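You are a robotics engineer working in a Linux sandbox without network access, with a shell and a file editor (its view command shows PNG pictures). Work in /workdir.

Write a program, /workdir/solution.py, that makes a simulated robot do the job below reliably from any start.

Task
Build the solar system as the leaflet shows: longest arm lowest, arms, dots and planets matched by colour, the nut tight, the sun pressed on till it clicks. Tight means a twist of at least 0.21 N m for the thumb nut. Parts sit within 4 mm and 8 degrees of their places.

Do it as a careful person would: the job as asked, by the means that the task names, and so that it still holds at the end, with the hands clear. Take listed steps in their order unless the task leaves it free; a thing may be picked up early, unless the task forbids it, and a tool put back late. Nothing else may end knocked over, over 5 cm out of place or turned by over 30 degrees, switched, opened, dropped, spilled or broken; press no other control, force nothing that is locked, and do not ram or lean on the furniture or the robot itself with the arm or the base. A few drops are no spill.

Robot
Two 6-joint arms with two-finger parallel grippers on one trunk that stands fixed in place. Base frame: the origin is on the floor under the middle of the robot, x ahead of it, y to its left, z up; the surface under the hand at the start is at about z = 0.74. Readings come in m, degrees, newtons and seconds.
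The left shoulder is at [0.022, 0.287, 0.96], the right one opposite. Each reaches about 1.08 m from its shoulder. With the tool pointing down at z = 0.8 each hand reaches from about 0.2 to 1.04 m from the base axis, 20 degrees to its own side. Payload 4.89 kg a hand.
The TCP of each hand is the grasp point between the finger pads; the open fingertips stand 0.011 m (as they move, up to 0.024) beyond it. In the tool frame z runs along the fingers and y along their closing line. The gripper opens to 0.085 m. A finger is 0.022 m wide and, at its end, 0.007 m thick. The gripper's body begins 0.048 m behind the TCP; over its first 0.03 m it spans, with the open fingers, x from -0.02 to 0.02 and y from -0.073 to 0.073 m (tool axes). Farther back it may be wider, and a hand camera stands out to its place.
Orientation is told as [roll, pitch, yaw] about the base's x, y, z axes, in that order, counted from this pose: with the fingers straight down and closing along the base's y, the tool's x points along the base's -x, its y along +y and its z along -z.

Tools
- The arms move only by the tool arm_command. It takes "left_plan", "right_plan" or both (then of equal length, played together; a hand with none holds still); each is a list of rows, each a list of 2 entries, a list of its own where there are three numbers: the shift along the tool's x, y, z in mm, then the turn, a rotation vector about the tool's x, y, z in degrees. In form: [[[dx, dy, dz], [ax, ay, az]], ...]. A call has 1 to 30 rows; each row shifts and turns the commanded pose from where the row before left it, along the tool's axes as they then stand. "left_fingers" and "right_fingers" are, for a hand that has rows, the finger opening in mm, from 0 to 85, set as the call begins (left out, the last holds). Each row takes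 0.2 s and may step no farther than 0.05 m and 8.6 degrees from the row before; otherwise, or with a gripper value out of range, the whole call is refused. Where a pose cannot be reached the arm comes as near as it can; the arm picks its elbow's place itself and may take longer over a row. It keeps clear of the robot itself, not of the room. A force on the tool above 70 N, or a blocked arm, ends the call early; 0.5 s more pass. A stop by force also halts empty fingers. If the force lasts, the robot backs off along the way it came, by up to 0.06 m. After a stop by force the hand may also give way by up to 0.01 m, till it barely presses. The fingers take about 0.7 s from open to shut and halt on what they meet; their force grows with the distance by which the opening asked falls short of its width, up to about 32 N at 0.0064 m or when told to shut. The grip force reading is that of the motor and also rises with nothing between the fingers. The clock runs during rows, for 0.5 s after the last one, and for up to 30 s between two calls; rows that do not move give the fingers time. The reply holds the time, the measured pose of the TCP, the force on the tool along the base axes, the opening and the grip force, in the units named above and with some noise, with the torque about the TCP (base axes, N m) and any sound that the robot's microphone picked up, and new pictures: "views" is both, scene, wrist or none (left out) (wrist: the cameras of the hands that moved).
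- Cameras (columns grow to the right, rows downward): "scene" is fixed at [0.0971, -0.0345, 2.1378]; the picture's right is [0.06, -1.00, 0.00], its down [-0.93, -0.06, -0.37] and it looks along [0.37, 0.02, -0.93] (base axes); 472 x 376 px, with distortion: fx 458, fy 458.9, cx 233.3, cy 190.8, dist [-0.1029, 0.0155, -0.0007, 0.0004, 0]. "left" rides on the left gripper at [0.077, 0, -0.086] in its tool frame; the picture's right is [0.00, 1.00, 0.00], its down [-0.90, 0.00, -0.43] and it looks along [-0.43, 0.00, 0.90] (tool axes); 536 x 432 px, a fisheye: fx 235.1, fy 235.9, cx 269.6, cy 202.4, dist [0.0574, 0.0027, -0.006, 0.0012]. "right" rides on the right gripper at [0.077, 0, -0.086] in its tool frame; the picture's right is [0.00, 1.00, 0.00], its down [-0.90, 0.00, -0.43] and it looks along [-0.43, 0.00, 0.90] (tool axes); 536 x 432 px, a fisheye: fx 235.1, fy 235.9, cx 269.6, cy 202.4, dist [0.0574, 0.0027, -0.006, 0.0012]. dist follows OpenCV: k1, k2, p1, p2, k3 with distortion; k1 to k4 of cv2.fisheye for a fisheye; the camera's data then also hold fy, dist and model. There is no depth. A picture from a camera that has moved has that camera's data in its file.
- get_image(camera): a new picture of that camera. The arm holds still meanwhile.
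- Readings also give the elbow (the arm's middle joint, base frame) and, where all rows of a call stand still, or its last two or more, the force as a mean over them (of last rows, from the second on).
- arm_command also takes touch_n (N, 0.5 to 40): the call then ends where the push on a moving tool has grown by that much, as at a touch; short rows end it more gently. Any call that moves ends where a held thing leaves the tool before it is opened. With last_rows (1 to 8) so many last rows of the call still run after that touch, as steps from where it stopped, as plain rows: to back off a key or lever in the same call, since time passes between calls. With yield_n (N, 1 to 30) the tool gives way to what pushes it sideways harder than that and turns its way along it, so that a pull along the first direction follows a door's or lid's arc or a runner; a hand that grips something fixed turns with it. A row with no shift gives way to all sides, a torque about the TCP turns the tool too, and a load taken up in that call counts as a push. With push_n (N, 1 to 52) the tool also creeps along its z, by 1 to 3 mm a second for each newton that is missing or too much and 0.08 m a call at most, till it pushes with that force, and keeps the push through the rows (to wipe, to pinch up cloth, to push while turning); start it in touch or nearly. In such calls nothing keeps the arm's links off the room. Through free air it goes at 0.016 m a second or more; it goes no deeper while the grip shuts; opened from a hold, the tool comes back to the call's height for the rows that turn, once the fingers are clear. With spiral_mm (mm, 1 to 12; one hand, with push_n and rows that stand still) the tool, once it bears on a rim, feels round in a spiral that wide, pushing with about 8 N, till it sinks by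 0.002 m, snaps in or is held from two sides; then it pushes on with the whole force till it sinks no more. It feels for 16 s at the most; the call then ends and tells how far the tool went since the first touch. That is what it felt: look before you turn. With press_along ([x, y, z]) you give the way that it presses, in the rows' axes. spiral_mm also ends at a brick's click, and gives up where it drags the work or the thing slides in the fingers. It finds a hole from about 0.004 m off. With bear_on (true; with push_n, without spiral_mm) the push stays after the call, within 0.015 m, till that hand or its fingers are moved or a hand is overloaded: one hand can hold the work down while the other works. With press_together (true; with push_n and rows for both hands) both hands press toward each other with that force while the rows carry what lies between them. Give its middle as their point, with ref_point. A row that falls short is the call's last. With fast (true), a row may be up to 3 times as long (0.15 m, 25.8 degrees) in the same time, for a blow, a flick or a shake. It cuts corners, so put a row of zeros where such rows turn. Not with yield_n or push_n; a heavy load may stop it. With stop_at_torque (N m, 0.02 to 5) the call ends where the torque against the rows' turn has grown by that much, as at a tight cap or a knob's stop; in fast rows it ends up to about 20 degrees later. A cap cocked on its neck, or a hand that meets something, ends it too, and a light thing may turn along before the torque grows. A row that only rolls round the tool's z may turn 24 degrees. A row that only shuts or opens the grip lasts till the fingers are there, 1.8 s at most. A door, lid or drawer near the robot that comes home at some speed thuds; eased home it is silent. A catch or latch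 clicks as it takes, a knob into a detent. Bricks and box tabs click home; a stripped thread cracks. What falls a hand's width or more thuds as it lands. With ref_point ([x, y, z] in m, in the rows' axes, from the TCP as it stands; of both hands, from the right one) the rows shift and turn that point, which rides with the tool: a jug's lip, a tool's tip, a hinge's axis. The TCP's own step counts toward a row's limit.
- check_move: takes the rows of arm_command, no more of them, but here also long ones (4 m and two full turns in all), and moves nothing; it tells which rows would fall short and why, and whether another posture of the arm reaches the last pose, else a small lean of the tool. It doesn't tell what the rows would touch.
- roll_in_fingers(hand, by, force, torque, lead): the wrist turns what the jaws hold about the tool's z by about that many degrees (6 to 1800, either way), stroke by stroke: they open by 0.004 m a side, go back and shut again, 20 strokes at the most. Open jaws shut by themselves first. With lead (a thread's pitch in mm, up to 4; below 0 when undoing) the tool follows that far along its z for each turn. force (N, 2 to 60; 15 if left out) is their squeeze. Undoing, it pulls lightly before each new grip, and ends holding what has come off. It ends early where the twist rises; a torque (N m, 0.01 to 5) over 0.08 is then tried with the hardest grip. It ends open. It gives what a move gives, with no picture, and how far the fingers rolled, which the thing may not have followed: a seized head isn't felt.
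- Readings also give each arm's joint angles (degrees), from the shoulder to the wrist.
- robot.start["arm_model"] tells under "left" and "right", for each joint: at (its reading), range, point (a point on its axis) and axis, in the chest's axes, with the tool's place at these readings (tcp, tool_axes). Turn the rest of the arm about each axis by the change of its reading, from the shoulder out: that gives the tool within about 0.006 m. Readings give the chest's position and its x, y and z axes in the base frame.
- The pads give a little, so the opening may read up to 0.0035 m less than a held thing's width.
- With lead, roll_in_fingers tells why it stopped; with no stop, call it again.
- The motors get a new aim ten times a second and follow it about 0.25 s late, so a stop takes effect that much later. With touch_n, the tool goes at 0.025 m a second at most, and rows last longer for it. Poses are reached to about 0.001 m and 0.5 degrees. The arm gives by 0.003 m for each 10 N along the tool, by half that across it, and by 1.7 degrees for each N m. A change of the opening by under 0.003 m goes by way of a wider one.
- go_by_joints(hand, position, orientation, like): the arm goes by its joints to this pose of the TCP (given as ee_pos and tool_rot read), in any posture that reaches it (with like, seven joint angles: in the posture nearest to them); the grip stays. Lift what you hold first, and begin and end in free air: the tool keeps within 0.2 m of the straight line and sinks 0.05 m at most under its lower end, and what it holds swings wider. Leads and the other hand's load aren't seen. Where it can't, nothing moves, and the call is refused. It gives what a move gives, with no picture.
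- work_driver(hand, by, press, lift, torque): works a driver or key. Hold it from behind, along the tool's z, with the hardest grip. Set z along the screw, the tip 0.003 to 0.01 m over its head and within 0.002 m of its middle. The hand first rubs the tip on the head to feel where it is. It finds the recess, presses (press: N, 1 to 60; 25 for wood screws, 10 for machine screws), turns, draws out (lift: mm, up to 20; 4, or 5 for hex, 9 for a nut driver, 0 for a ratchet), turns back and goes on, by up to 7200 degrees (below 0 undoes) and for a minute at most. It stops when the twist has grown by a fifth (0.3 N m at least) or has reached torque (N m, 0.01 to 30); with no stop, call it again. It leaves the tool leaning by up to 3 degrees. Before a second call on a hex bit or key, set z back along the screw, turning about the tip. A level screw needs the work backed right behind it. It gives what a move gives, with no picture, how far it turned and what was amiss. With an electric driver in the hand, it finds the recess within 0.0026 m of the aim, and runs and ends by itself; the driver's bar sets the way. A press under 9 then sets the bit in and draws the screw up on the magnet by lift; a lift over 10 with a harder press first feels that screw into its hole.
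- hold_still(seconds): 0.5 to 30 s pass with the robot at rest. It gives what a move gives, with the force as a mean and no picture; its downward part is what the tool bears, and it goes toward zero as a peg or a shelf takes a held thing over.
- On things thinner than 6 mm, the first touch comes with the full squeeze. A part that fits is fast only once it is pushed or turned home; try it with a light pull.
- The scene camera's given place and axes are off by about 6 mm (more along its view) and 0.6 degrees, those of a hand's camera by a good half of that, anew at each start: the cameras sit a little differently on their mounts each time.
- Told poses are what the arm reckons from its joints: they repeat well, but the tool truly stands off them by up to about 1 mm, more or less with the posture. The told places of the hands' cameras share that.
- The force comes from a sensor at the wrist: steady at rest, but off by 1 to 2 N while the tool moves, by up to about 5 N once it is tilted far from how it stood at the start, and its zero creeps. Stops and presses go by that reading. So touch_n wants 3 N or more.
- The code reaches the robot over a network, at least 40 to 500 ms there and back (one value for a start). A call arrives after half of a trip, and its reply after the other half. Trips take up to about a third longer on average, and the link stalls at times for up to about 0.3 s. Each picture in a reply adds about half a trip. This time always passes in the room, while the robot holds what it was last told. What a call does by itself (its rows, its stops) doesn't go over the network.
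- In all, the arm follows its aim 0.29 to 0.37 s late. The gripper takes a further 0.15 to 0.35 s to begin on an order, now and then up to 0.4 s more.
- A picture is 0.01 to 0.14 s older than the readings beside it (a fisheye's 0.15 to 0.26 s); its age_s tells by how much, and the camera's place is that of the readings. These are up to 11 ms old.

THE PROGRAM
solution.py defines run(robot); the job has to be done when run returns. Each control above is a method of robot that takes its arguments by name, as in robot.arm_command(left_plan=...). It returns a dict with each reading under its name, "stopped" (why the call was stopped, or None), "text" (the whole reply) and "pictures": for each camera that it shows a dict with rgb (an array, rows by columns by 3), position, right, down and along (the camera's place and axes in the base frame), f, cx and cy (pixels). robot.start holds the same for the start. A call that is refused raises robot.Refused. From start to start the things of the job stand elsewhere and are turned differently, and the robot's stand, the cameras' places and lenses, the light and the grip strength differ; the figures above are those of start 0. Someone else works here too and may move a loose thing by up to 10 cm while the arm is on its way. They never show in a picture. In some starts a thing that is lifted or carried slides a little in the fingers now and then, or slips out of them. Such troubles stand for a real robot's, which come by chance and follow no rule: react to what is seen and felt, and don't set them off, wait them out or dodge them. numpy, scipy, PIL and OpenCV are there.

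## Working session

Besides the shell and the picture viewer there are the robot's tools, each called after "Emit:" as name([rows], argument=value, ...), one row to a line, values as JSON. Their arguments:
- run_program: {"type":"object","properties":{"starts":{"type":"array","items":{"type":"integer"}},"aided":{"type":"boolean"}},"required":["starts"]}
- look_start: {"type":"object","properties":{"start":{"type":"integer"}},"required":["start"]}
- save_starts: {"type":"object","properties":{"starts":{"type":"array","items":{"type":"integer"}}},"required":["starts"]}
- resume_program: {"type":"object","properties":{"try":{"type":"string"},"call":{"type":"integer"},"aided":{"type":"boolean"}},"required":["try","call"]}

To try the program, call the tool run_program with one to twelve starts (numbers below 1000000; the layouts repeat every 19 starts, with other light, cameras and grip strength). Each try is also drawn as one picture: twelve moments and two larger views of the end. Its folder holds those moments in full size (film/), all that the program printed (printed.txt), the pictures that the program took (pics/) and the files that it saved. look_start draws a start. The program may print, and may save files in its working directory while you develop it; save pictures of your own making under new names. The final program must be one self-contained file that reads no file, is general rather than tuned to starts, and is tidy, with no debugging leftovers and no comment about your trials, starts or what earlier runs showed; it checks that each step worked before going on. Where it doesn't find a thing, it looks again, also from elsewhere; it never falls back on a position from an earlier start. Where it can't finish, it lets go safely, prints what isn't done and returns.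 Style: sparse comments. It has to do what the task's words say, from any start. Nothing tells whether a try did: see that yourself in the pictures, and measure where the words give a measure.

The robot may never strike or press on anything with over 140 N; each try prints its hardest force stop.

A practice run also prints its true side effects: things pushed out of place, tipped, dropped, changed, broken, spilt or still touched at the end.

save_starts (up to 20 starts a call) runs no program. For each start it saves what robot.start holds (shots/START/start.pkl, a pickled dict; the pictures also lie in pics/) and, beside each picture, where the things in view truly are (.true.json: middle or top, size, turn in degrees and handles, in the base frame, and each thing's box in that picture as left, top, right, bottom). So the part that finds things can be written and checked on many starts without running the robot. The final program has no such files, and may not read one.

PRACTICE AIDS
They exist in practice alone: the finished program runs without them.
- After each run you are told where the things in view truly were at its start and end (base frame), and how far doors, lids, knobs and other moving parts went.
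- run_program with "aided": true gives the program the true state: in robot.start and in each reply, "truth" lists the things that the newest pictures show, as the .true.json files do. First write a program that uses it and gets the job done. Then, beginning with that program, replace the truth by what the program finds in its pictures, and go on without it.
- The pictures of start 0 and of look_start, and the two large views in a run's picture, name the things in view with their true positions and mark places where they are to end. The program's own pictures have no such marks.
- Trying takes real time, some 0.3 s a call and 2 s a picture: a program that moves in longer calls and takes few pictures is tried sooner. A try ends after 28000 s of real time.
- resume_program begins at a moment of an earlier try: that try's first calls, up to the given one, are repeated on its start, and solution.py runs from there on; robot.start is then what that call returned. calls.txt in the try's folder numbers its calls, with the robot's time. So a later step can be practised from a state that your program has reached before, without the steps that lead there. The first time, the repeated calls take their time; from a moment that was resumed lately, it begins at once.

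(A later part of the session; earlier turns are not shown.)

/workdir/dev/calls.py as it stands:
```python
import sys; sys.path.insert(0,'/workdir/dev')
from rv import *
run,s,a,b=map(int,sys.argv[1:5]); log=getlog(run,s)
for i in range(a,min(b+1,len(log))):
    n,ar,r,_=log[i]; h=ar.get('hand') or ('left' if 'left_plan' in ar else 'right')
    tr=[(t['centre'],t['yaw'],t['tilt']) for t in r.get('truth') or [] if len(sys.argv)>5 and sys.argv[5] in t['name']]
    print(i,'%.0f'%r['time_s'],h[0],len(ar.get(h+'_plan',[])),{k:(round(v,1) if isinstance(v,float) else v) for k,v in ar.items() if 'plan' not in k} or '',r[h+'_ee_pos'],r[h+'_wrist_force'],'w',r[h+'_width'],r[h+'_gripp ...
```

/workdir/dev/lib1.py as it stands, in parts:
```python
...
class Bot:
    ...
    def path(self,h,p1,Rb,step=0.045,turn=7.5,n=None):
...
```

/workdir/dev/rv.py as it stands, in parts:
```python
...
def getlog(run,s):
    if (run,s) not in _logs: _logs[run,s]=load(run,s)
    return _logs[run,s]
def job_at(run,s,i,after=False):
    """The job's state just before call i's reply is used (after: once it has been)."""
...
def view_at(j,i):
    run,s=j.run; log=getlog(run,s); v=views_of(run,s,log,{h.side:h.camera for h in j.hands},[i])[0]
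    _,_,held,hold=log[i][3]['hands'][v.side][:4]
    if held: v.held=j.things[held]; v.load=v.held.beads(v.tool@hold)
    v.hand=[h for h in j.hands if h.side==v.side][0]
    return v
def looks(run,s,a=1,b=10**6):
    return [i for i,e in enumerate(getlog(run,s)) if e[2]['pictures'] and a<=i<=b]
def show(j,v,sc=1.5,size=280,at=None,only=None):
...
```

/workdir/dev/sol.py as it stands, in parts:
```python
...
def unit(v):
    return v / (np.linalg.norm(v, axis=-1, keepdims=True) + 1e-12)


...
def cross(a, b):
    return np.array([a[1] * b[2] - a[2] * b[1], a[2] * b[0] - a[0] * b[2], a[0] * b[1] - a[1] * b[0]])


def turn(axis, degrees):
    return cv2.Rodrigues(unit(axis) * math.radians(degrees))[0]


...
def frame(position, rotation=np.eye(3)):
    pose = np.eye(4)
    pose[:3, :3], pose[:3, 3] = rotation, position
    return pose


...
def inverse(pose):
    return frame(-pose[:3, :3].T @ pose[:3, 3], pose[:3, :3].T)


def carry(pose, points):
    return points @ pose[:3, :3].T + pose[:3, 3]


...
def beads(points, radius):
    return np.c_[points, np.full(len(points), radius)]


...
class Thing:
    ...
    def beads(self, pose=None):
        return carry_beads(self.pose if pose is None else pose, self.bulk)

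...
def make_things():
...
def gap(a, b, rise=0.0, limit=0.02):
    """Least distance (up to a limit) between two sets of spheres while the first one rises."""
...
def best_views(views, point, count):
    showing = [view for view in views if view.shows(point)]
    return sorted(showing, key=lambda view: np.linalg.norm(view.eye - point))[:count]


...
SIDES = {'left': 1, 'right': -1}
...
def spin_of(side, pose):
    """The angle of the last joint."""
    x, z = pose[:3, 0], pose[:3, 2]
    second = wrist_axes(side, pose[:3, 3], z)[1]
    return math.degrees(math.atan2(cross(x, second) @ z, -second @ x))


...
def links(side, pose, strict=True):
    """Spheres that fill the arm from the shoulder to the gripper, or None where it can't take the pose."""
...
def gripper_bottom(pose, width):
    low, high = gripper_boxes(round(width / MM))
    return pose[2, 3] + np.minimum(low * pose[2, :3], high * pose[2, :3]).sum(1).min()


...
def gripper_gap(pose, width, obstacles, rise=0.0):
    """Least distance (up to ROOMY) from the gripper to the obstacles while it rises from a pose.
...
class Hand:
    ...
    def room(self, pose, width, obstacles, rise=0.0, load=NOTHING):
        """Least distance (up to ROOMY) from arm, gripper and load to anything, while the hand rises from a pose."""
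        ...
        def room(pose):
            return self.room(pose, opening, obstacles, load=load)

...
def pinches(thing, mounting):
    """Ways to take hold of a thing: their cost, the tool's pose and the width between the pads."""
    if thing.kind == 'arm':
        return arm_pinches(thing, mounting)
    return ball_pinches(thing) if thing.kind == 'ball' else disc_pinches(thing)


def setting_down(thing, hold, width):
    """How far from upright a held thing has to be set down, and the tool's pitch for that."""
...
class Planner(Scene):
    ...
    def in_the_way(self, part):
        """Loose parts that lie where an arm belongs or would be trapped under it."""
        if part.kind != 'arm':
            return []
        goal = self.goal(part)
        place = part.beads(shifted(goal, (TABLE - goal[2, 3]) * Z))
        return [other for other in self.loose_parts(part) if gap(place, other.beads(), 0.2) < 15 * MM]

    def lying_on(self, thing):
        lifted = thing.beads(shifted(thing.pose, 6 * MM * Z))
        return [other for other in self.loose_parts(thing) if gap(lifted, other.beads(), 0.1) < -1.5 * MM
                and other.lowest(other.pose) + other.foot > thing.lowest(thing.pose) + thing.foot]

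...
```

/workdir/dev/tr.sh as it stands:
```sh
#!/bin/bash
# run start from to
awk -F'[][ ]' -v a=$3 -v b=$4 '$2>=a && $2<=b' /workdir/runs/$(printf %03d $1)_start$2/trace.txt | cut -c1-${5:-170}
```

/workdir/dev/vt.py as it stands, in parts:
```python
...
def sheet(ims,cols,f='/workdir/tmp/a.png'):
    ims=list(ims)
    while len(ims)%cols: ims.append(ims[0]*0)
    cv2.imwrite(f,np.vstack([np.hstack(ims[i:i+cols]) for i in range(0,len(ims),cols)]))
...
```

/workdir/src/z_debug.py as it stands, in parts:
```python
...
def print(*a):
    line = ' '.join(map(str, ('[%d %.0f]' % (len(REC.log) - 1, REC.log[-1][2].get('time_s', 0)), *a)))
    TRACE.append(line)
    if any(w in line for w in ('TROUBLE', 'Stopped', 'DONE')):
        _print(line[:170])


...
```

```bash
cd /workdir && python3 - <<'E'
import sys,glob; sys.path.insert(0,'dev')
from rv import *
import re,collections
for run in (9,10,11):
  for d in glob.glob('runs/%03d_start*'%run):
    s=int(d.split('start')[1])
    try: log=getlog(run,s)
    except Exception as e: continue
    for i,e in enumerate(log):
        if 'leant' in e[2]['text']:
            r=e[2]; print(run,s,i,re.findall('the .* leant.*',r['text']),r['left_ee_pos'],r['left_tool_rot'],r['left_joint angles'],r['left_wrist_force'],[k for k in r if 'lean' in k])
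j=job_at(11,13,492); h=j.hands[0]; print(h.pose)
arm=links('left',h.pose)
print(arm)
for t in j.things.values():
    if t.pose is not None: print(t.name, t.position, round(gap(arm,t.beads(),limit=0.3),3), round(gripper_gap(h.pose,h.width,t.beads()),4))
E
grep -i -n "lean\|side effect" runs/011_start*/printed.txt | cut -c1-200 | head
```

```text
11 13 492 ['the left forearm leant on something, up to 24 N'] [0.6595, 0.025, 0.778] [0.4, 20.3, -149.9] [28.3, 44.3, 0.0, 91.1, 146.7, 107.0, -123.4] [-1.2, -1.9, -0.5] ['the left forearm leant on something, up to 24 N']
11 13 493 ['the left forearm leant on something, up to 24 N'] [0.6593, 0.0252, 0.7778] [0.2, 20.3, -149.9] [28.3, 44.3, 0.0, 91.0, 146.5, 107.0, -123.3] [-1.5, -1.3, -0.4] ['the left forearm leant on something, up to 24 N']
11 13 494 ['the left forearm leant on something, up to 24 N'] [0.6587, 0.0258, 0.9762] [-0.1, 20.1, -150.1] [28.3, 29.4, 0.0, 82.4, 122.6, 107.0, -123.4] [-1.5, -1.1, -0.6] ['the left forearm leant on something, up to 24 N']
11 13 526 ['the left forearm leant on something, up to 25 N'] [0.6583, 0.0247, 0.7778] [0.4, 20.4, -149.8] [28.4, 44.3, 0.0, 91.2, 146.8, 107.1, -123.2] [-1.9, -1.7, -0.5] ['the left forearm leant on something, up to 25 N']
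11 13 527 ['the left forearm leant on something, up to 28 N'] [0.6582, 0.0247, 0.7776] [0.3, 20.4, -149.8] [28.4, 44.3, 0.0, 91.2, 146.6, 107.1, -123.2] [-1.2, -1.5, -0.5] ['the left forearm leant on something, up to 28 N']
11 13 528 ['the left forearm leant on something, up to 24 N'] [0.6583, 0.0249, 0.9755] [0.0, 20.2, -150.0] [28.4, 29.5, 0.0, 82.4, 122.7, 107.1, -123.2] [-0.8, -0.8, -0.7] ['the left forearm leant on something, up to 24 N']
11 13 560 ['the left forearm leant on something, up to 24 N'] [0.6589, 0.0245, 0.7775] [0.5, 20.1, -149.7] [28.3, 44.3, 0.0, 91.1, 146.6, 106.8, -123.1] [-1.1, -1.8, -1.4] ['the left forearm leant on something, up to 24 N']
11 13 561 ['the left forearm leant on something, up to 24 N'] [0.6591, 0.0244, 0.7773] [0.3, 20.0, -149.7] [28.3, 44.4, 0.0, 90.9, 146.3, 106.8, -123.1] [-1.0, -1.5, -0.7] ['the left forearm leant on something, up to 24 N']
11 13 562 ['the left forearm leant on something, up to 23 N'] [0.6583, 0.0243, 0.9763] [0.0, 19.8, -149.8] [28.4, 29.4, 0.0, 82.2, 122.3, 106.8, -123.0] [-0.8, -0.5, -0.7] ['the left forearm leant on something, up to 23 N']
11 13 594 ['the left forearm leant on something, up to 23 N'] [0.6591, 0.0242, 0.777] [0.2, 20.1, -149.8] [28.4, 44.4, 0.0, 90.9, 146.2, 107.0, -123.1] [-1.3, -1.0, -0.9] ['the left forearm leant on something, up to 23 N']
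11 13 595 ['the left forearm leant on something, up to 25 N'] [0.6585, 0.0239, 0.7773] [0.5, 20.4, -149.7] [28.4, 44.3, 0.0, 91.2, 146.9, 107.0, -123.1] [-1.3, -1.5, -1.4] ['the left forearm leant on something, up to 25 N']
11 13 596 ['the left forearm leant on something, up to 25 N'] [0.6592, 0.0247, 0.9763] [0.2, 20.2, -149.8] [28.4, 29.4, 0.0, 82.4, 122.8, 107.0, -123.1] [-1.5, -1.5, -1.3] ['the left forearm leant on something, up to 25 N']
11 13 628 ['the left forearm leant on something, up to 22 N'] [0.6584, 0.0251, 0.7774] [0.5, 20.0, -149.9] [28.2, 44.2, 0.0, 91.2, 146.6, 106.7, -123.4] [-1.3, -1.6, -0.7] ['the left forearm leant on something, up to 22 N']
11 13 629 ['the left forearm leant on something, up to 26 N'] [0.6587, 0.0248, 0.7778] [0.0, 20.4, -150.0] [28.4, 44.4, 0.0, 90.9, 146.3, 107.2, -123.3] [-1.6, -1.1, -0.8] ['the left forearm leant on something, up to 26 N']
11 13 630 ['the left forearm leant on something, up to 26 N'] [0.6581, 0.0263, 0.976] [-0.3, 20.1, -150.2] [28.3, 29.4, 0.0, 82.4, 122.5, 107.2, -123.4] [-1.4, -1.1, -0.9] ['the left forearm leant on something, up to 26 N']
11 13 662 ['the left forearm leant on something, up to 19 N'] [0.6583, 0.024, 0.7772] [0.4, 19.9, -149.8] [28.3, 44.3, 0.0, 91.1, 146.5, 106.6, -123.2] [-1.3, -1.2, -0.6] ['the left forearm leant on something, up to 19 N']
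11 13 663 ['the left forearm leant on something, up to 21 N'] [0.6587, 0.0238, 0.7776] [0.5, 19.9, -149.8] [28.3, 44.3, 0.0, 91.0, 146.5, 106.6, -123.2] [-1.3, -1.5, -1.0] ['the left forearm leant on something, up to 21 N']
11 13 664 ['the left forearm leant on something, up to 18 N'] [0.6579, 0.0242, 0.9766] [0.2, 19.8, -149.9] [28.3, 29.3, 0.0, 82.4, 122.6, 106.6, -123.2] [-1.3, -1.5, -0.8] ['the left forearm leant on something, up to 18 N']
[[ 0.81  0.5   0.3   0.66]
 [ 0.47 -0.87  0.17  0.03]
 [ 0.35  0.01 -0.94  0.78]
 [ 0.    0.    0.    1.  ]]
[[-0.01  0.3   0.96  0.07]
 [ 0.03  0.28  1.    0.07]
 [ 0.06  0.26  1.04  0.07]
 [ 0.09  0.25  1.07  0.07]
 [ 0.13  0.23  1.11  0.07]
 [ 0.16  0.21  1.15  0.07]
 [ 0.19  0.19  1.19  0.07]
 [ 0.22  0.18  1.23  0.07]
 [ 0.26  0.16  1.26  0.07]
 [ 0.29  0.22  1.26  0.06]
 [ 0.32  0.28  1.26  0.06]
 [ 0.35  0.27  1.24  0.05]
 [ 0.37  0.25  1.21  0.05]
 [ 0.39  0.24  1.18  0.05]
 [ 0.42  0.23  1.15  0.05]
 [ 0.44  0.21  1.12  0.05]
 [ 0.47  0.2   1.1   0.05]
 [ 0.49  0.19  1.07  0.05]
 [ 0.51  0.17  1.04  0.05]
 [ 0.54  0.16  1.01  0.05]
 [ 0.56  0.15  0.99  0.05]
 [ 0.57  0.15  0.99  0.04]
 [ 0.55  0.13  0.98  0.04]
 [ 0.53  0.1   0.98  0.04]
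 [ 0.5   0.07  0.98  0.04]
 [ 0.48  0.04  0.98  0.04]
 [ 0.51  0.02  0.99  0.04]
 [ 0.53  0.01  1.    0.04]
 [ 0.56 -0.    1.01  0.04]
 [ 0.58 -0.02  1.02  0.04]
 [ 0.59 -0.02  1.    0.04]
 [ 0.59 -0.01  0.99  0.04]
 [ 0.6  -0.01  0.97  0.04]
 [ 0.6  -0.01  0.95  0.04]]
base [0.72 0.15 0.74] 0.126 0.012
leaflet [0.98 0.06 0.74] 0.3 0.012
board [ 0.85 -0.21  0.74] 0.258 0.012
purple arm [0.71 0.15 0.76] 0.08 0.012
teal arm [0.72 0.15 0.77] 0.199 0.012
yellow arm [0.72 0.15 0.79] 0.048 0.012
orange arm [0.72 0.15 0.8 ] 0.169 0.012
red arm [0.72 0.15 0.81] 0.153 0.012
blue arm [0.72 0.15 0.82] 0.077 0.012
white arm [0.71 0.15 0.83] 0.151 0.012
grey arm [0.72 0.15 0.85] 0.103 0.012
ring [ 0.67 -0.28  0.76] 0.269 0.012
stand [ 0.67 -0.28  0.74] 0.272 0.012
sun [0.54 0.01 0.76] 0.125 0.012
jupiter [0.66 0.03 0.76] 0.134 0.012
saturn [0.58 0.15 0.9 ] 0.021 0.012
uranus [0.82 0.26 0.9 ] 0.232 0.012
neptune [ 0.72 -0.02  0.9 ] 0.065 0.012
mercury [0.68 0.19 0.89] 0.096 0.012
venus [0.78 0.15 0.89] 0.177 0.012
earth [0.66 0.09 0.9 ] 0.064 0.012
mars [0.71 0.25 0.89] 0.144 0.012
nut [0.72 0.15 0.87] 0.129 0.012
```

```bash
cd /workdir && ls runs/011_start13/film; cat runs/011_start13/printed.txt | cut -c1-300 | head -20
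```

```text
00_0s.png
01_50s.png
02_104s.png
03_176s.png
04_280s.png
05_446s.png
06_687s.png
07_992s.png
08_1231s.png
09_1438s.png
10_1775s.png
11_2075s.png
[492 1572] TROUBLE the fingers met something above jupiter
[526 1660] TROUBLE the fingers met something above jupiter
[560 1750] TROUBLE the fingers met something above jupiter
[594 1838] TROUBLE the fingers met something above jupiter
[628 1926] TROUBLE the fingers met something above jupiter
[662 2013] TROUBLE the fingers met something above jupiter
[689 2074] Stopped: too many tries with jupiter. Not done: jupiter, ring, sun.
```

```bash
cd /workdir && python3 dev/calls.py 11 13 490 494 saturn | cut -c1-200; python3 dev/calls.py 11 13 524 528 yellow | cut -c1-200; python3 - <<'E'
import sys,glob; sys.path.insert(0,'dev')
from rv import *
log=getlog(11,13)
import pprint
pprint.pprint(log[0][2]['arm_model']['left'],width=200)
im=cv2.imread('runs/011_start13/film/09_1438s.png'); print(im.shape)
ims=[cv2.imread(f) for f in sorted(glob.glob('runs/011_start13/film/*.png'))[7:11]]
sheet(ims,2)
E
```

```text
490 1566 l 1 {'views': 'wrist'} [0.6571, 0.0252, 0.8341] [-1.6, -1.0, -0.5] w 0.0559 0.0   ([0.579, 0.149, 0.903], -86.0, 0)
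491 1568 l 3 {'left_fingers': 56.0} [0.6576, 0.0245, 0.8145] [-1.9, -1.5, -0.4] w 0.0559 0.1   ([0.579, 0.149, 0.903], -86.0, 0)
492 1572 l 14 {'touch_n': 5} [0.6595, 0.025, 0.778] [-1.2, -1.9, -0.5] w 0.0564 0.0   ([0.578, 0.149, 0.902], -86.0, 0)
493 1574 l 2 {'left_fingers': 64.4} [0.6593, 0.0252, 0.7778] [-1.5, -1.3, -0.4] w 0.0644 0.0   ([0.579, 0.148, 0.903], -86.0, 0)
494 1577 l 8  [0.6587, 0.0258, 0.9762] [-1.5, -1.1, -0.6] w 0.0644 0.0   ([0.579, 0.149, 0.903], -86.0, 0)
524 1653 l 1 {'views': 'wrist'} [0.657, 0.0254, 0.8343] [-1.2, -1.8, -0.3] w 0.0564 0.0   ([0.652, 0.149, 0.84], -179.0, 0)
525 1656 l 3 {'left_fingers': 56.0} [0.6581, 0.0253, 0.8141] [-0.8, -1.3, -1.0] w 0.0564 0.1   ([0.652, 0.149, 0.84], -179.0, 0)
526 1660 l 14 {'touch_n': 5} [0.6583, 0.0247, 0.7778] [-1.9, -1.7, -0.5] w 0.0564 0.0   ([0.652, 0.149, 0.84], -179.0, 0)
527 1662 l 2 {'left_fingers': 64.4} [0.6582, 0.0247, 0.7776] [-1.2, -1.5, -0.5] w 0.0644 0.1   ([0.652, 0.149, 0.84], -179.0, 0)
528 1665 l 8  [0.6583, 0.0249, 0.9755] [-0.8, -0.8, -0.7] w 0.0644 0.0   ([0.652, 0.149, 0.84], -179.0, 0)
{'at': [-5.6, 9.87, 0.0, 96.3, 106.22, 90.0, -5.65],
 'axis': [[0.0, 0.0, -1.0], [-0.0975, 0.9952, 0.0], [0.0, 0.0, 0.0], [-0.0975, 0.9952, 0.0], [0.0975, -0.9952, 0.0], [0.9952, 0.0975, 0.0009], [-0.0009, -0.0002, 1.0]],
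 'point': [[0.06, 0.42, 0.0], [0.0735, 0.2827, 0.0], [0.0735, 0.2827, 0.0], [0.1332, 0.4201, 0.4187], [0.5079, 0.4569, 0.3096], [0.5203, 0.3305, 0.3096], [0.6199, 0.3402, 0.2096]],
 'range': [[-170.0, 170.0], [-95.0, 112.0], [0.0, 0.0], [2.0, 164.0], [-66.0, 273.0], [-170.0, 170.0], [-175.0, 175.0]],
 'slides': [False, False, False, False, False, False, False],
 'tcp': [0.62, 0.3402, 0.0676],
 'tool_axes': [[-1.0, 0.0009, -0.0009], [0.0009, 1.0, 0.0002], [0.0009, 0.0002, -1.0]]}
(400, 640, 3)
```

View /workdir/tmp/a.png

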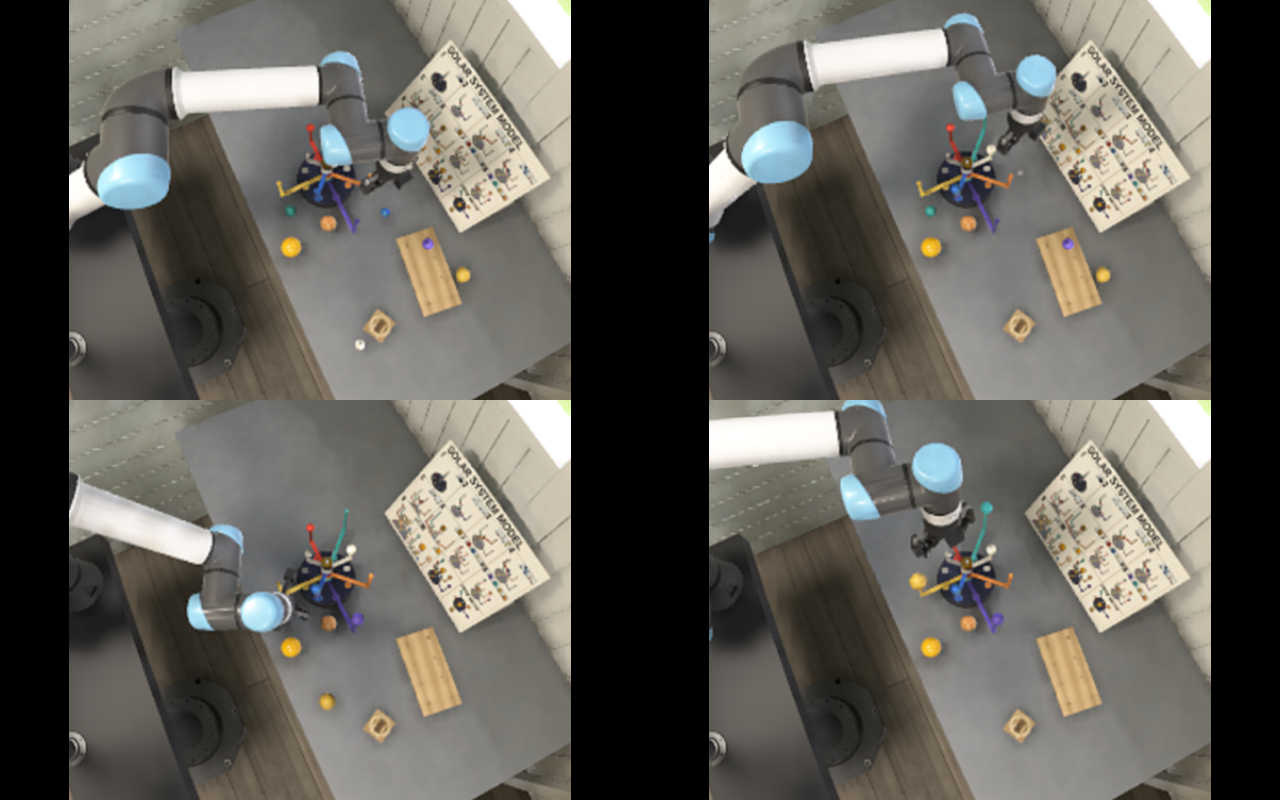

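```bash
cd /workdir && cat > dev/fk.py <<'E'
import sys,glob; sys.path.insert(0,'/workdir/dev')
from rv import *
def fk(model,q):
    T=frame((0,0,0.96)); P=[]
    for a,ax,p,v in zip(model['at'],model['axis'],model['point'],q):
        p=np.array(p); P.append(carry(T,p))
        if np.linalg.norm(ax)>0.5:
            Rm=turn(np.array(ax,float),v-a); T=T@frame(p-Rm@p,Rm)
    return np.array(P),carry(T,np.array(model['tcp']))
if __name__=='__main__':
    np.set_printoptions(precision=3)
    log=getlog(11,13); r=log[492][2]
    P,t=fk(log[0][2]['arm_model']['left'],r['left_joint angles']); print(P,t,r['left_ee_pos'])
    j=job_at(11,13,492); print(links('left',j.hands[0].pose)[[10,20,21,25]])
    s=np.array([0.579,0.149,0.902]); d=unit(P[4]-P[3]); w=unit(P[5]-P[4]); v=s-P[4]; print(v@d,v@w,v@cross(d,w))
    # closest calls elsewhere
    res=[]
    for st in (2,3,4,7,13,14,16,18):
        log=getlog(11,st); things=make_things()
        for i in range(60,len(log)):
            r=log[i][2]
            for h in SIDES:
                if h+'_plan' not in log[i][1]: continue
                P,t=fk(log[0][2]['arm_model'][h],r[h+'_joint angles'])
                if P[4:,2].min()>1.05: continue
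                for n,(p,m,a) in log[i][3]['poses'].items():
                    if p is None or n==log[i][3]['hands'][h][2]: continue
                    b=things[n].beads(p)
                    for k in (4,5,6):
                        q=P[k] if k<6 else P[6]+unit(P[6]-t)*0.1
                        res.append((k,(np.linalg.norm(b[:,:3]-q,axis=1)-b[:,3]).min(),st,i,n))
    for k in (4,5,6): print([(round(x[1],3),)+x[2:] for x in sorted([x for x in res if x[0]==k and not(x[2]==13 and x[3]>489)])[:24:3]])
E
python3 dev/fk.py
```

```text
[[ 0.06   0.42   0.96 ]
 [-0.005  0.299  0.96 ]
 [-0.005  0.299  0.96 ]
 [ 0.318  0.273  1.264]
 [ 0.56   0.143  0.985]
 [ 0.5    0.031  0.985]
 [ 0.617  0.001  0.911]] [0.66  0.025 0.778] [0.6595, 0.025, 0.778]
[[0.321 0.279 1.265 0.06 ]
 [0.563 0.149 0.985 0.045]
 [0.566 0.154 0.985 0.044]
 [0.484 0.039 0.982 0.044]]
0.0685336762169446 -0.014437180086916714 0.04889007405035874
[(np.float64(0.064), 14, 196, 'teal arm'), (np.float64(0.077), 14, 217, 'base'), (np.float64(0.086), 4, 276, 'orange arm'), (np.float64(0.086), 4, 240, 'purple arm'), (np.float64(0.088), 4, 276, 'purple arm'), (np.float64(0.099), 13, 182, 'yellow arm'), (np.float64(0.101), 4, 90, 'orange arm'), (np.float64(0.103), 2, 299, 'orange arm')]
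[(np.float64(0.054), 4, 197, 'purple arm'), (np.float64(0.057), 7, 120, 'base'), (np.float64(0.064), 4, 161, 'purple arm'), (np.float64(0.069), 18, 63, 'teal arm'), (np.float64(0.075), 4, 91, 'purple arm'), (np.float64(0.081), 2, 463, 'mars'), (np.float64(0.088), 14, 177, 'base'), (np.float64(0.09), 2, 163, 'orange arm')]
[(np.float64(0.068), 14, 135, 'base'), (np.float64(0.069), 14, 62, 'base'), (np.float64(0.084), 3, 410, 'jupiter'), (np.float64(0.087), 16, 62, 'teal arm'), (np.float64(0.088), 18, 75, 'purple arm'), (np.float64(0.09), 18, 62, 'purple arm'), (np.float64(0.09), 4, 79, 'purple arm'), (np.float64(0.091), 13, 79, 'purple arm')]
```

```bash
cd /workdir && python3 - <<'E'
import sys,glob; sys.path.insert(0,'dev')
from rv import *
for run in (10,11):
  for d in sorted(glob.glob('runs/%03d_start*'%run)):
    s=int(d.split('start')[1])
    log=getlog(run,s)
    for i,e in enumerate(log):
        r=e[2]
        if 'left the tool' in r['text'] or 'thud' in r['text']:
            h='left' if 'left_plan' in e[1] else 'right'
            k=i
            while log[k][3]['hands'][h][2]: k-=1
            print(run,s,i,r['time_s'],e[3]['hands'][h][2],'taken at',k,log[k][2]['time_s'],log[i-1][2][h+'_ee_pos'],r[h+'_ee_pos'],r[h+'_width'],r.get('heard'),r['stopped'][:18],len(e[1][h+'_plan']))
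E
grep -h SLID runs/011_start*/trace.txt | cut -c1-170; grep TROUBLE runs/011_start{4,14}/trace.txt | cut -c1-150
```

```text
11 14 85 230.8 orange arm taken at 84 228.7 [0.6656, 0.2461, 0.7657] [0.665, 0.2458, 0.8156] 0.0 None stopped in row 5 ( 5
11 14 302 758.4 nut taken at 276 703.4 [0.5003, -0.4205, 1.0297] [0.66, -0.4002, 1.0297] 0.0 thud stopped in row 7 ( 7
11 18 206 529.1 white arm taken at 204 526.4 [0.4477, -0.199, 0.8182] [0.4477, -0.199, 0.8181] 0.0 None stopped in row 1 ( 1
11 4 163 429.7 red arm taken at 162 427.5 [0.7844, 0.3248, 0.7689] [0.7847, 0.3246, 0.8187] 0.0 None stopped in row 5 ( 5
11 4 244 630.7 white arm taken at 241 625.1 [0.7139, -0.1189, 0.8172] [0.7439, -0.033, 0.9909] 0.0 thud stopped in row 8 ( 13
[334 1090]  hold venus 0.74/0.96 [-0.41 -0.25 -0.28] [0. 0. 0.] [-1.15 -0.28  1.55] [0. 0. 0.] SLID
[66 167]  hold purple arm 0.04/0.63 [-0.09 -0.02 -0.06] [-0.11  0.   -0.15] [ 7.19 -0.27  3.6 ] [-0.87 -1.72 -1.13] SLID
runs/011_start4/trace.txt:[163 430] TROUBLE red arm slipped out of the fingers
runs/011_start4/trace.txt:[244 631] TROUBLE white arm slipped out of the fingers
runs/011_start4/trace.txt:[331 864] TROUBLE the nut does not get tight
runs/011_start4/trace.txt:[358 918] TROUBLE nut is not in sight
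runs/011_start4/trace.txt:[384 984] TROUBLE nut is not in sight
runs/011_start4/trace.txt:[410 1051] TROUBLE nut is not in sight
runs/011_start4/trace.txt:[436 1118] TROUBLE nut is not in sight
runs/011_start4/trace.txt:[462 1187] TROUBLE nut is not in sight
runs/011_start14/trace.txt:[85 231] TROUBLE orange arm slipped out of the fingers
runs/011_start14/trace.txt:[284 721] TROUBLE the nut does not go onto the post
```

```bash
cd /workdir && cat > tmp/t5.py <<'E'
import sys,glob; sys.path.insert(0,'dev')
from rv import *
j=job_at(11,18,236); w=j.things['white arm']; print(w.pose, j.area)
for t in j.things.values():
    if t.pose is not None and t is not w and gap(w.beads(),t.beads(),limit=0.15)<0.15: print(t.name,t.position,gap(w.beads(),t.beads(),limit=0.15))
print(j.lying_on(w),j.in_the_way(w))
for c,p,wd in pinches(w,False):
    print(c,p[:3,3],p[:3,2],p[:3,0],setting_down(w,inverse(p)@w.pose,wd),gripper_bottom(p,wd),gripper_bottom(p,wd+.012),[(links(h.side,p) is not None,round(spin_of(h.side,p)),h.room(p,wd+.012,j.beads(),0.2)) for h in j.hands])
V=[view_at(j,i) for i in looks(11,18,207,234)]
sheet([show(j,v,2,200,w.position) for v in best_views(V,w.position,3)],3)
E
python3 tmp/t5.py
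```

```text
[[ 0.51  0.05 -0.86  0.42]
 [-0.85 -0.11 -0.52 -0.19]
 [-0.12  0.99 -0.01  0.76]
 [ 0.    0.    0.    1.  ]] (array([ 0.36, -0.46]), array([0.78, 0.45]))
base [ 0.54 -0.02  0.74] 0.12370099592885374
board [ 0.65 -0.31  0.74] 0.13986283439676003
red arm [ 0.54 -0.02  0.81] 0.14664019789599136
grey arm [ 0.37 -0.37  0.74] 0.05919561552089435
stand [ 0.52 -0.43  0.74] 0.1431240238301898
sun [ 0.37 -0.09  0.76] 0.06538171290011144
earth [ 0.61 -0.31  0.76] 0.14819271458075414
mars [ 0.52 -0.17  0.75] 0.08121722918433882
nut [ 0.52 -0.27  0.75] 0.05632851157278298
[] []
0.5 [ 0.46 -0.26  0.87] [0.47 0.16 0.87] [ 0.72  0.5  -0.48] (60.00000000018618, 0) 0.6948052814318859 0.6948052814318859 [(False, 89, -1.0), (False, 32, -1.0)]
0.5 [1.66 0.22 2.54] [0.64 0.29 0.71] [ 0.57  0.44 -0.69] (45.000000000249614, 0) 2.3902141658788523 2.3902141658788523 [(False, 32, -1.0), (False, 15, -1.0)]
0.5 [ 0.42 -0.27  0.77] [ 0.57  0.44 -0.69] [-0.64 -0.29 -0.71] (0.00011459665254114654, np.float64(44.99999999977497)) 0.7395970442014642 0.7389951961989378 [(True, -99, -1.0), (False, -44, -1.0)]
0.5 [ 0.42 -0.27  0.77] [ 0.38  0.35 -0.85] [-0.77 -0.39 -0.51] (0.00011459347208369784, np.float64(59.99999999975993)) 0.7395970442014642 0.7390254374218933 [(True, -93, -1.0), (False, -40, -1.0)]
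0.5 [ 0.42 -0.27  0.77] [ 0.38  0.35 -0.85] [0.77 0.39 0.51] (15.000000000412676, np.float64(-45.0)) 0.7395970442015001 0.7390254374219486 [(True, 87, -1.0), (False, 140, -1.0)]
0.5 [ 0.42 -0.27  0.77] [ 0.57  0.44 -0.69] [0.64 0.29 0.71] (0.00011459347208369784, np.float64(-45.0)) 0.7395970442015001 0.7389951961989932 [(True, 81, -1.0), (False, 136, -1.0)]
0.5 [1.66 0.22 2.54] [0.64 0.29 0.71] [-0.57 -0.44  0.69] (44.99999999988957, 0) 2.3902141666416874 2.3902141666416874 [(False, -148, -1.0), (False, -165, -1.0)]
0.5 [ 0.46 -0.26  0.87] [0.47 0.16 0.87] [-0.72 -0.5   0.48] (59.999999999826095, 0) 0.6948052814346012 0.6948052814346012 [(False, -91, -1.0), (False, -148, -1.0)]
```

View /workdir/tmp/a.png

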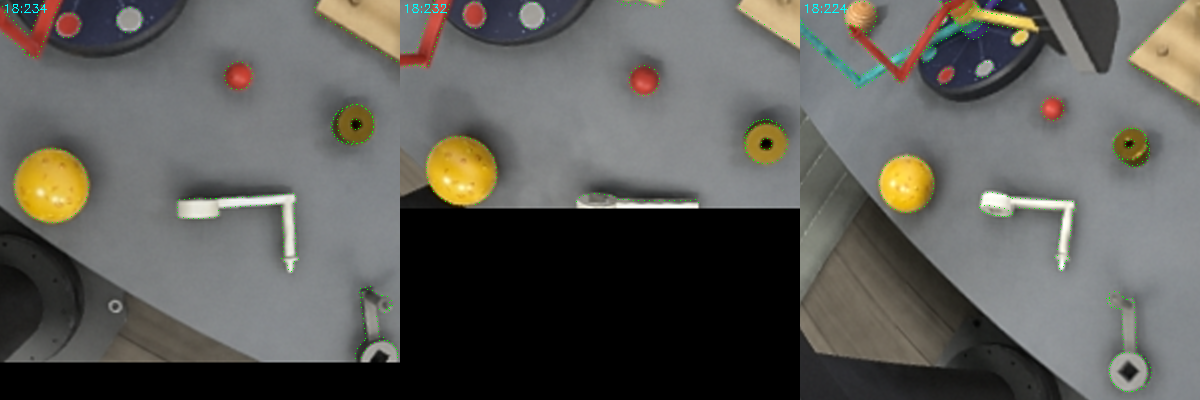

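```bash
cd /workdir && grep -h " down \[" runs/011_start*/trace.txt | awk '{k=$4" "$5; n[k]++} END{for(k in n) print k,n[k]}'; grep -h " down \[" runs/011_start*/trace.txt | grep -o "left [-0-9.]*" | sort -k2 -n | awk '{printf "%s ",$2}'; echo; grep -h "sun left\|push\|seated sun\|seated nut\|nut left\|roll" runs/011_start{2,3,16}/trace.txt | cut -c1-140; dev/tr.sh 11 7 306 318; python3 dev/calls.py 11 7 312 316 venus| cut -c1-170; dev/tr.sh 11 2 336 372; dev/tr.sh 11 2 1 340 | grep "gone\|moved"
```

```text
[0. 0. 43
-1.2 -1.1 -1.0 -1.0 -0.6 -0.6 -0.5 -0.4 -0.4 -0.4 -0.4 -0.3 -0.3 -0.2 -0.2 -0.1 -0.1 0.1 0.2 0.2 0.3 0.3 0.4 0.5 0.5 0.6 0.6 0.6 0.7 0.7 0.8 0.9 0.9 1.4 2.2 3.3 4.2 4.5 5.4 5.7 5.8 6.1 6.2 
[253 668]  nut left 7.4 [-1.3  1.3  1.7]
[254 735]  roll 1020.0   [-0.54  0.37  3.95]
[255 801]  roll 900.0   [0.16 1.17 2.65]
[256 838]  roll 253.0 the twist at the wrist rose to the torque asked for  [-0.34  0.27  1.75]
[267 867]  seated nut 0.71 [-0.07  0.11 -0.29] [1.37 0.31 0.02]
[505 1479] pick sun left mount cost 1.2 tilt -0 share 0.99
[520 1521]  sun left 0.7 [0.6 0.5 0.1] 
[521 1523]  push [-0.45 -0.46 -3.55] [-0.68  1.39  8.02] snap 
[524 1529]  seated sun 0.99 [-0.45  0.   -2.46] [0. 0. 0.]
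[532 1551]  seated nut 0.28 [-0.14 -0.23  1.98] [-0.18 -1.   -0.  ]
[532 1551]  seated sun 0.98 [ 0.11 -0.03 -2.78] [0. 0. 0.]
[233 576]  nut left 7.4 [ 0.4  2.8 -0.2]
[234 644]  roll 1020.0   [0.68 0.8  4.66]
[235 708]  roll 900.0   [0.58 0.7  2.36]
[236 745]  roll 252.0 the twist at the wrist rose to the torque asked for  [0.78 0.9  2.36]
[246 769]  seated nut 0.72 [ 0.24  0.2  -0.6 ] [ 0.2  -0.63 -0.  ]
[516 1436]  sun left -0.3 [-0.8  1.1 -0.3] 
[517 1439]  push [ 0.44  0.87 -3.49] [ 2.73 -3.46  7.23] snap 
[520 1444]  seated sun 0.97 [ 0.21  1.38 -2.11] [0. 0. 0.]
[529 1467]  seated nut 0.45 [ 0.38 -0.22  0.54] [ 0.63  0.41 -0.  ]
[529 1467]  seated sun 0.96 [-0.12  0.1  -3.63] [0. 0. 0.]
[222 550] pick nut left mount cost 1.2 tilt 1 share 0.87
[233 574]  nut left 7.6 [-0.3 -0.1  0.5]
[234 641]  roll 1060.0   [-0.07  0.21  4.03]
[235 706]  roll 900.0   [-0.77  0.21  2.53]
[236 775]  roll 721.0   [-0.17  0.31  1.63]
[237 837]  roll 378.0 the twist at the wrist rose to the torque asked for  [-0.97 -0.09  1.33]
[247 861]  seated nut 0.73 [-0.08  0.21  0.07] [ 0.57 -0.2   0.  ]
[524 1583] pick sun left mount cost 0.8 tilt -0 share 1.00
[539 1620]  sun left 0.6 [-0.2  0.  -0.3] 
[540 1622]  push [ 0.2  0.  -3.3] [-2.53  1.1   8.06] snap 
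[543 1627]  seated sun 0.97 [-0.26 -0.26 -2.87] [0. 0. 0.]
[551 1647]  seated nut 0.45 [ 0.73 -0.16  0.41] [ 0.04  1.   -0.  ]
[551 1647]  seated sun 0.97 [-0.18  0.3  -3.18] [0. 0. 0.]
[308 881]  seated earth 0.86 [ 0.16  0.44 -0.  ] [0. 0. 0.]
[310 886] hole from above None -0.0
[312 892] hole from above None -0.0
[312 892] pick venus right mount cost 1.1 tilt -0 share 0.98
[315 899] TROUBLE the fingers shut to 0 mm on venus
312 892 r 1 {'views': 'wrist'} [0.5243, -0.459, 0.8258] [-0.2, 0.8, 0.7] w 0.0367 0.1   ([0.524, -0.46, 0.752], -138.0, 0)
313 894 r 3 {'right_fingers': 37.0} [0.5244, -0.4591, 0.807] [-0.5, -0.2, 1.2] w 0.0367 0.1   ([0.56, -0.523, 0.752], -134.0, 0)
314 897 r 14 {'touch_n': 5} [0.5247, -0.4591, 0.7666] [-0.7, 0.1, 0.7] w 0.0367 0.1   ([0.56, -0.523, 0.752], -134.0, 0)
315 899 r 2 {'right_fingers': 0.0} [0.5247, -0.4591, 0.7666] [-0.7, 0.6, 0.4] w 0.0 24.5   ([0.56, -0.523, 0.752], -134.0, 0)
316 900 r 2 {'right_fingers': 8.0} [0.5247, -0.4591, 0.7666] [-0.8, 0.6, 0.4] w 0.0081 0.1   ([0.56, -0.523, 0.752], -134.0, 0)
[338 1059]  seated venus 0.87 [-0.14  0.    0.64] [0. 0. 0.]
[340 1065] moved mercury 0.43938167148746715 (np.float64(0.0), 0.0)
[340 1065] TROUBLE mercury is not in sight
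[370 1132] hole from above None -0.07
[372 1138] hole from above None -0.05
[372 1138] pick mercury right mount cost 1.5 tilt -0 share 0.85
[203 544] gone [('mercury', np.float64(0.52), np.float64(0.514))]
[340 1065] moved mercury 0.43938167148746715 (np.float64(0.0), 0.0)
```

```bash
cd /workdir && grep -h "seated .* arm" runs/011_start*/trace.txt | awk '{print $6}' | sort -n | head -30 | tr '\n' ' '; echo; grep -h "seated" runs/011_start*/trace.txt | grep -v " arm" | awk '{print $5,$4}' | sort -n | head -24 | tr '\n' ' '; echo;  grep -h " hold" runs/011_start*/trace.txt | sed 's/ arm/_arm/' | awk '{print $5,$4}' | sort -n | head -14 | tr '\n' ' '; echo; grep -h "pick " runs/011_start*/trace.txt | awk '{print $NF,$4}' | sort -n | head -14 | tr '\n' ' '; echo; grep "gone\|moved" runs/011_start*/trace.txt | cut -c10-170; cat tmp/fake.py
```

```text
0.26 0.34 0.39 0.42 0.42 0.45 0.47 0.49 0.50 0.51 0.51 0.51 0.52 0.53 0.54 0.55 0.56 0.58 0.58 0.58 0.59 0.59 0.59 0.59 0.60 0.60 0.61 0.61 0.61 0.61 
0.20 saturn 0.28 nut 0.39 saturn 0.40 saturn 0.43 nut 0.45 nut 0.45 nut 0.49 saturn 0.52 saturn 0.64 saturn 0.64 saturn 0.65 mercury 0.65 saturn 0.67 saturn 0.69 mercury 0.70 earth 0.71 nut 0.72 nut 0.73 nut 0.73 saturn 0.74 mercury 0.75 earth 0.75 nut 0.75 ring 
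the 0.0 the 0.0 the 0.0 the 0.0 the 0.0 0.04/0.63 purple_arm 0.40/0.00 purple_arm 0.45/0.59 yellow_arm 0.45/0.60 yellow_arm 0.50/0.52 white_arm 0.51/0.57 grey_arm 0.54/0.58 sun 0.54/0.68 venus 0.58/0.54 mars 
0.75 earth 0.75 grey 0.78 earth 0.78 grey 0.78 purple 0.80 grey 0.80 teal 0.81 grey 0.81 mercury 0.81 mercury 0.82 orange 0.82 orange 0.82 purple 0.82 red 
start13/trace.txt:[341 1136] moved venus 0.9913005640813489 (np.float64(0.018173375563592747), 0.0)
start14/trace.txt:[252 642] gone [('mercury', np.float64(0.38), False)]
start2/trace.txt:[203 544] gone [('mercury', np.float64(0.52), np.float64(0.514))]
start2/trace.txt:[340 1065] moved mercury 0.43938167148746715 (np.float64(0.0), 0.0)
import sys; sys.path.insert(0,'/workdir/dev')
from vt import *
class Fake:
    Refused=Exception
    def __init__(s,k):
        s.start=pickle.load(open(f'/workdir/shots/{k}/start.pkl','rb')); s.r=dict(s.start); s.t=0; s.calls=0
        s.P={h:frame(s.r[h+'_ee_pos'],pointing(0)) for h in SIDES}
    def arm_command(s,**a):
        s.r=dict(s.r); s.calls+=1
        for h in SIDES:
            for d,w in a.get(h+'_plan',[]):
                assert np.linalg.norm(d)<=50 and np.linalg.norm(w)<=8.6,(d,w)
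                s.P[h]=s.P[h]@frame(np.array(d)*MM,Rotation.from_rotvec(w,degrees=True).as_matrix()); s.t+=max(0.2,np.linalg.norm(d)/25 if 'touch_n' in a else 0)
            s.r[h+'_ee_pos']=s.P[h][:3,3].round(4); s.r[h+'_tool_rot']=Rotation.from_matrix(s.P[h][:3,:3]@pointing(0).T).as_euler('xyz',degrees=True).round(1)
            if h+'_fingers' in a: s.r[h+'_width']=a[h+'_fingers']*MM
        s.t+=0.8
        return s.r
if __name__=='__main__':
  for k in range(19):
    f=Fake(k); s=Scene(f); t0=time.time(); v=s.survey(); print(k,len(v),round(f.t),round(time.time()-t0,1),end='; ')
  print(links('left',frame(f.start['left_ee_pos'],pointing(0)))[10],f.start['left_elbow'])
```

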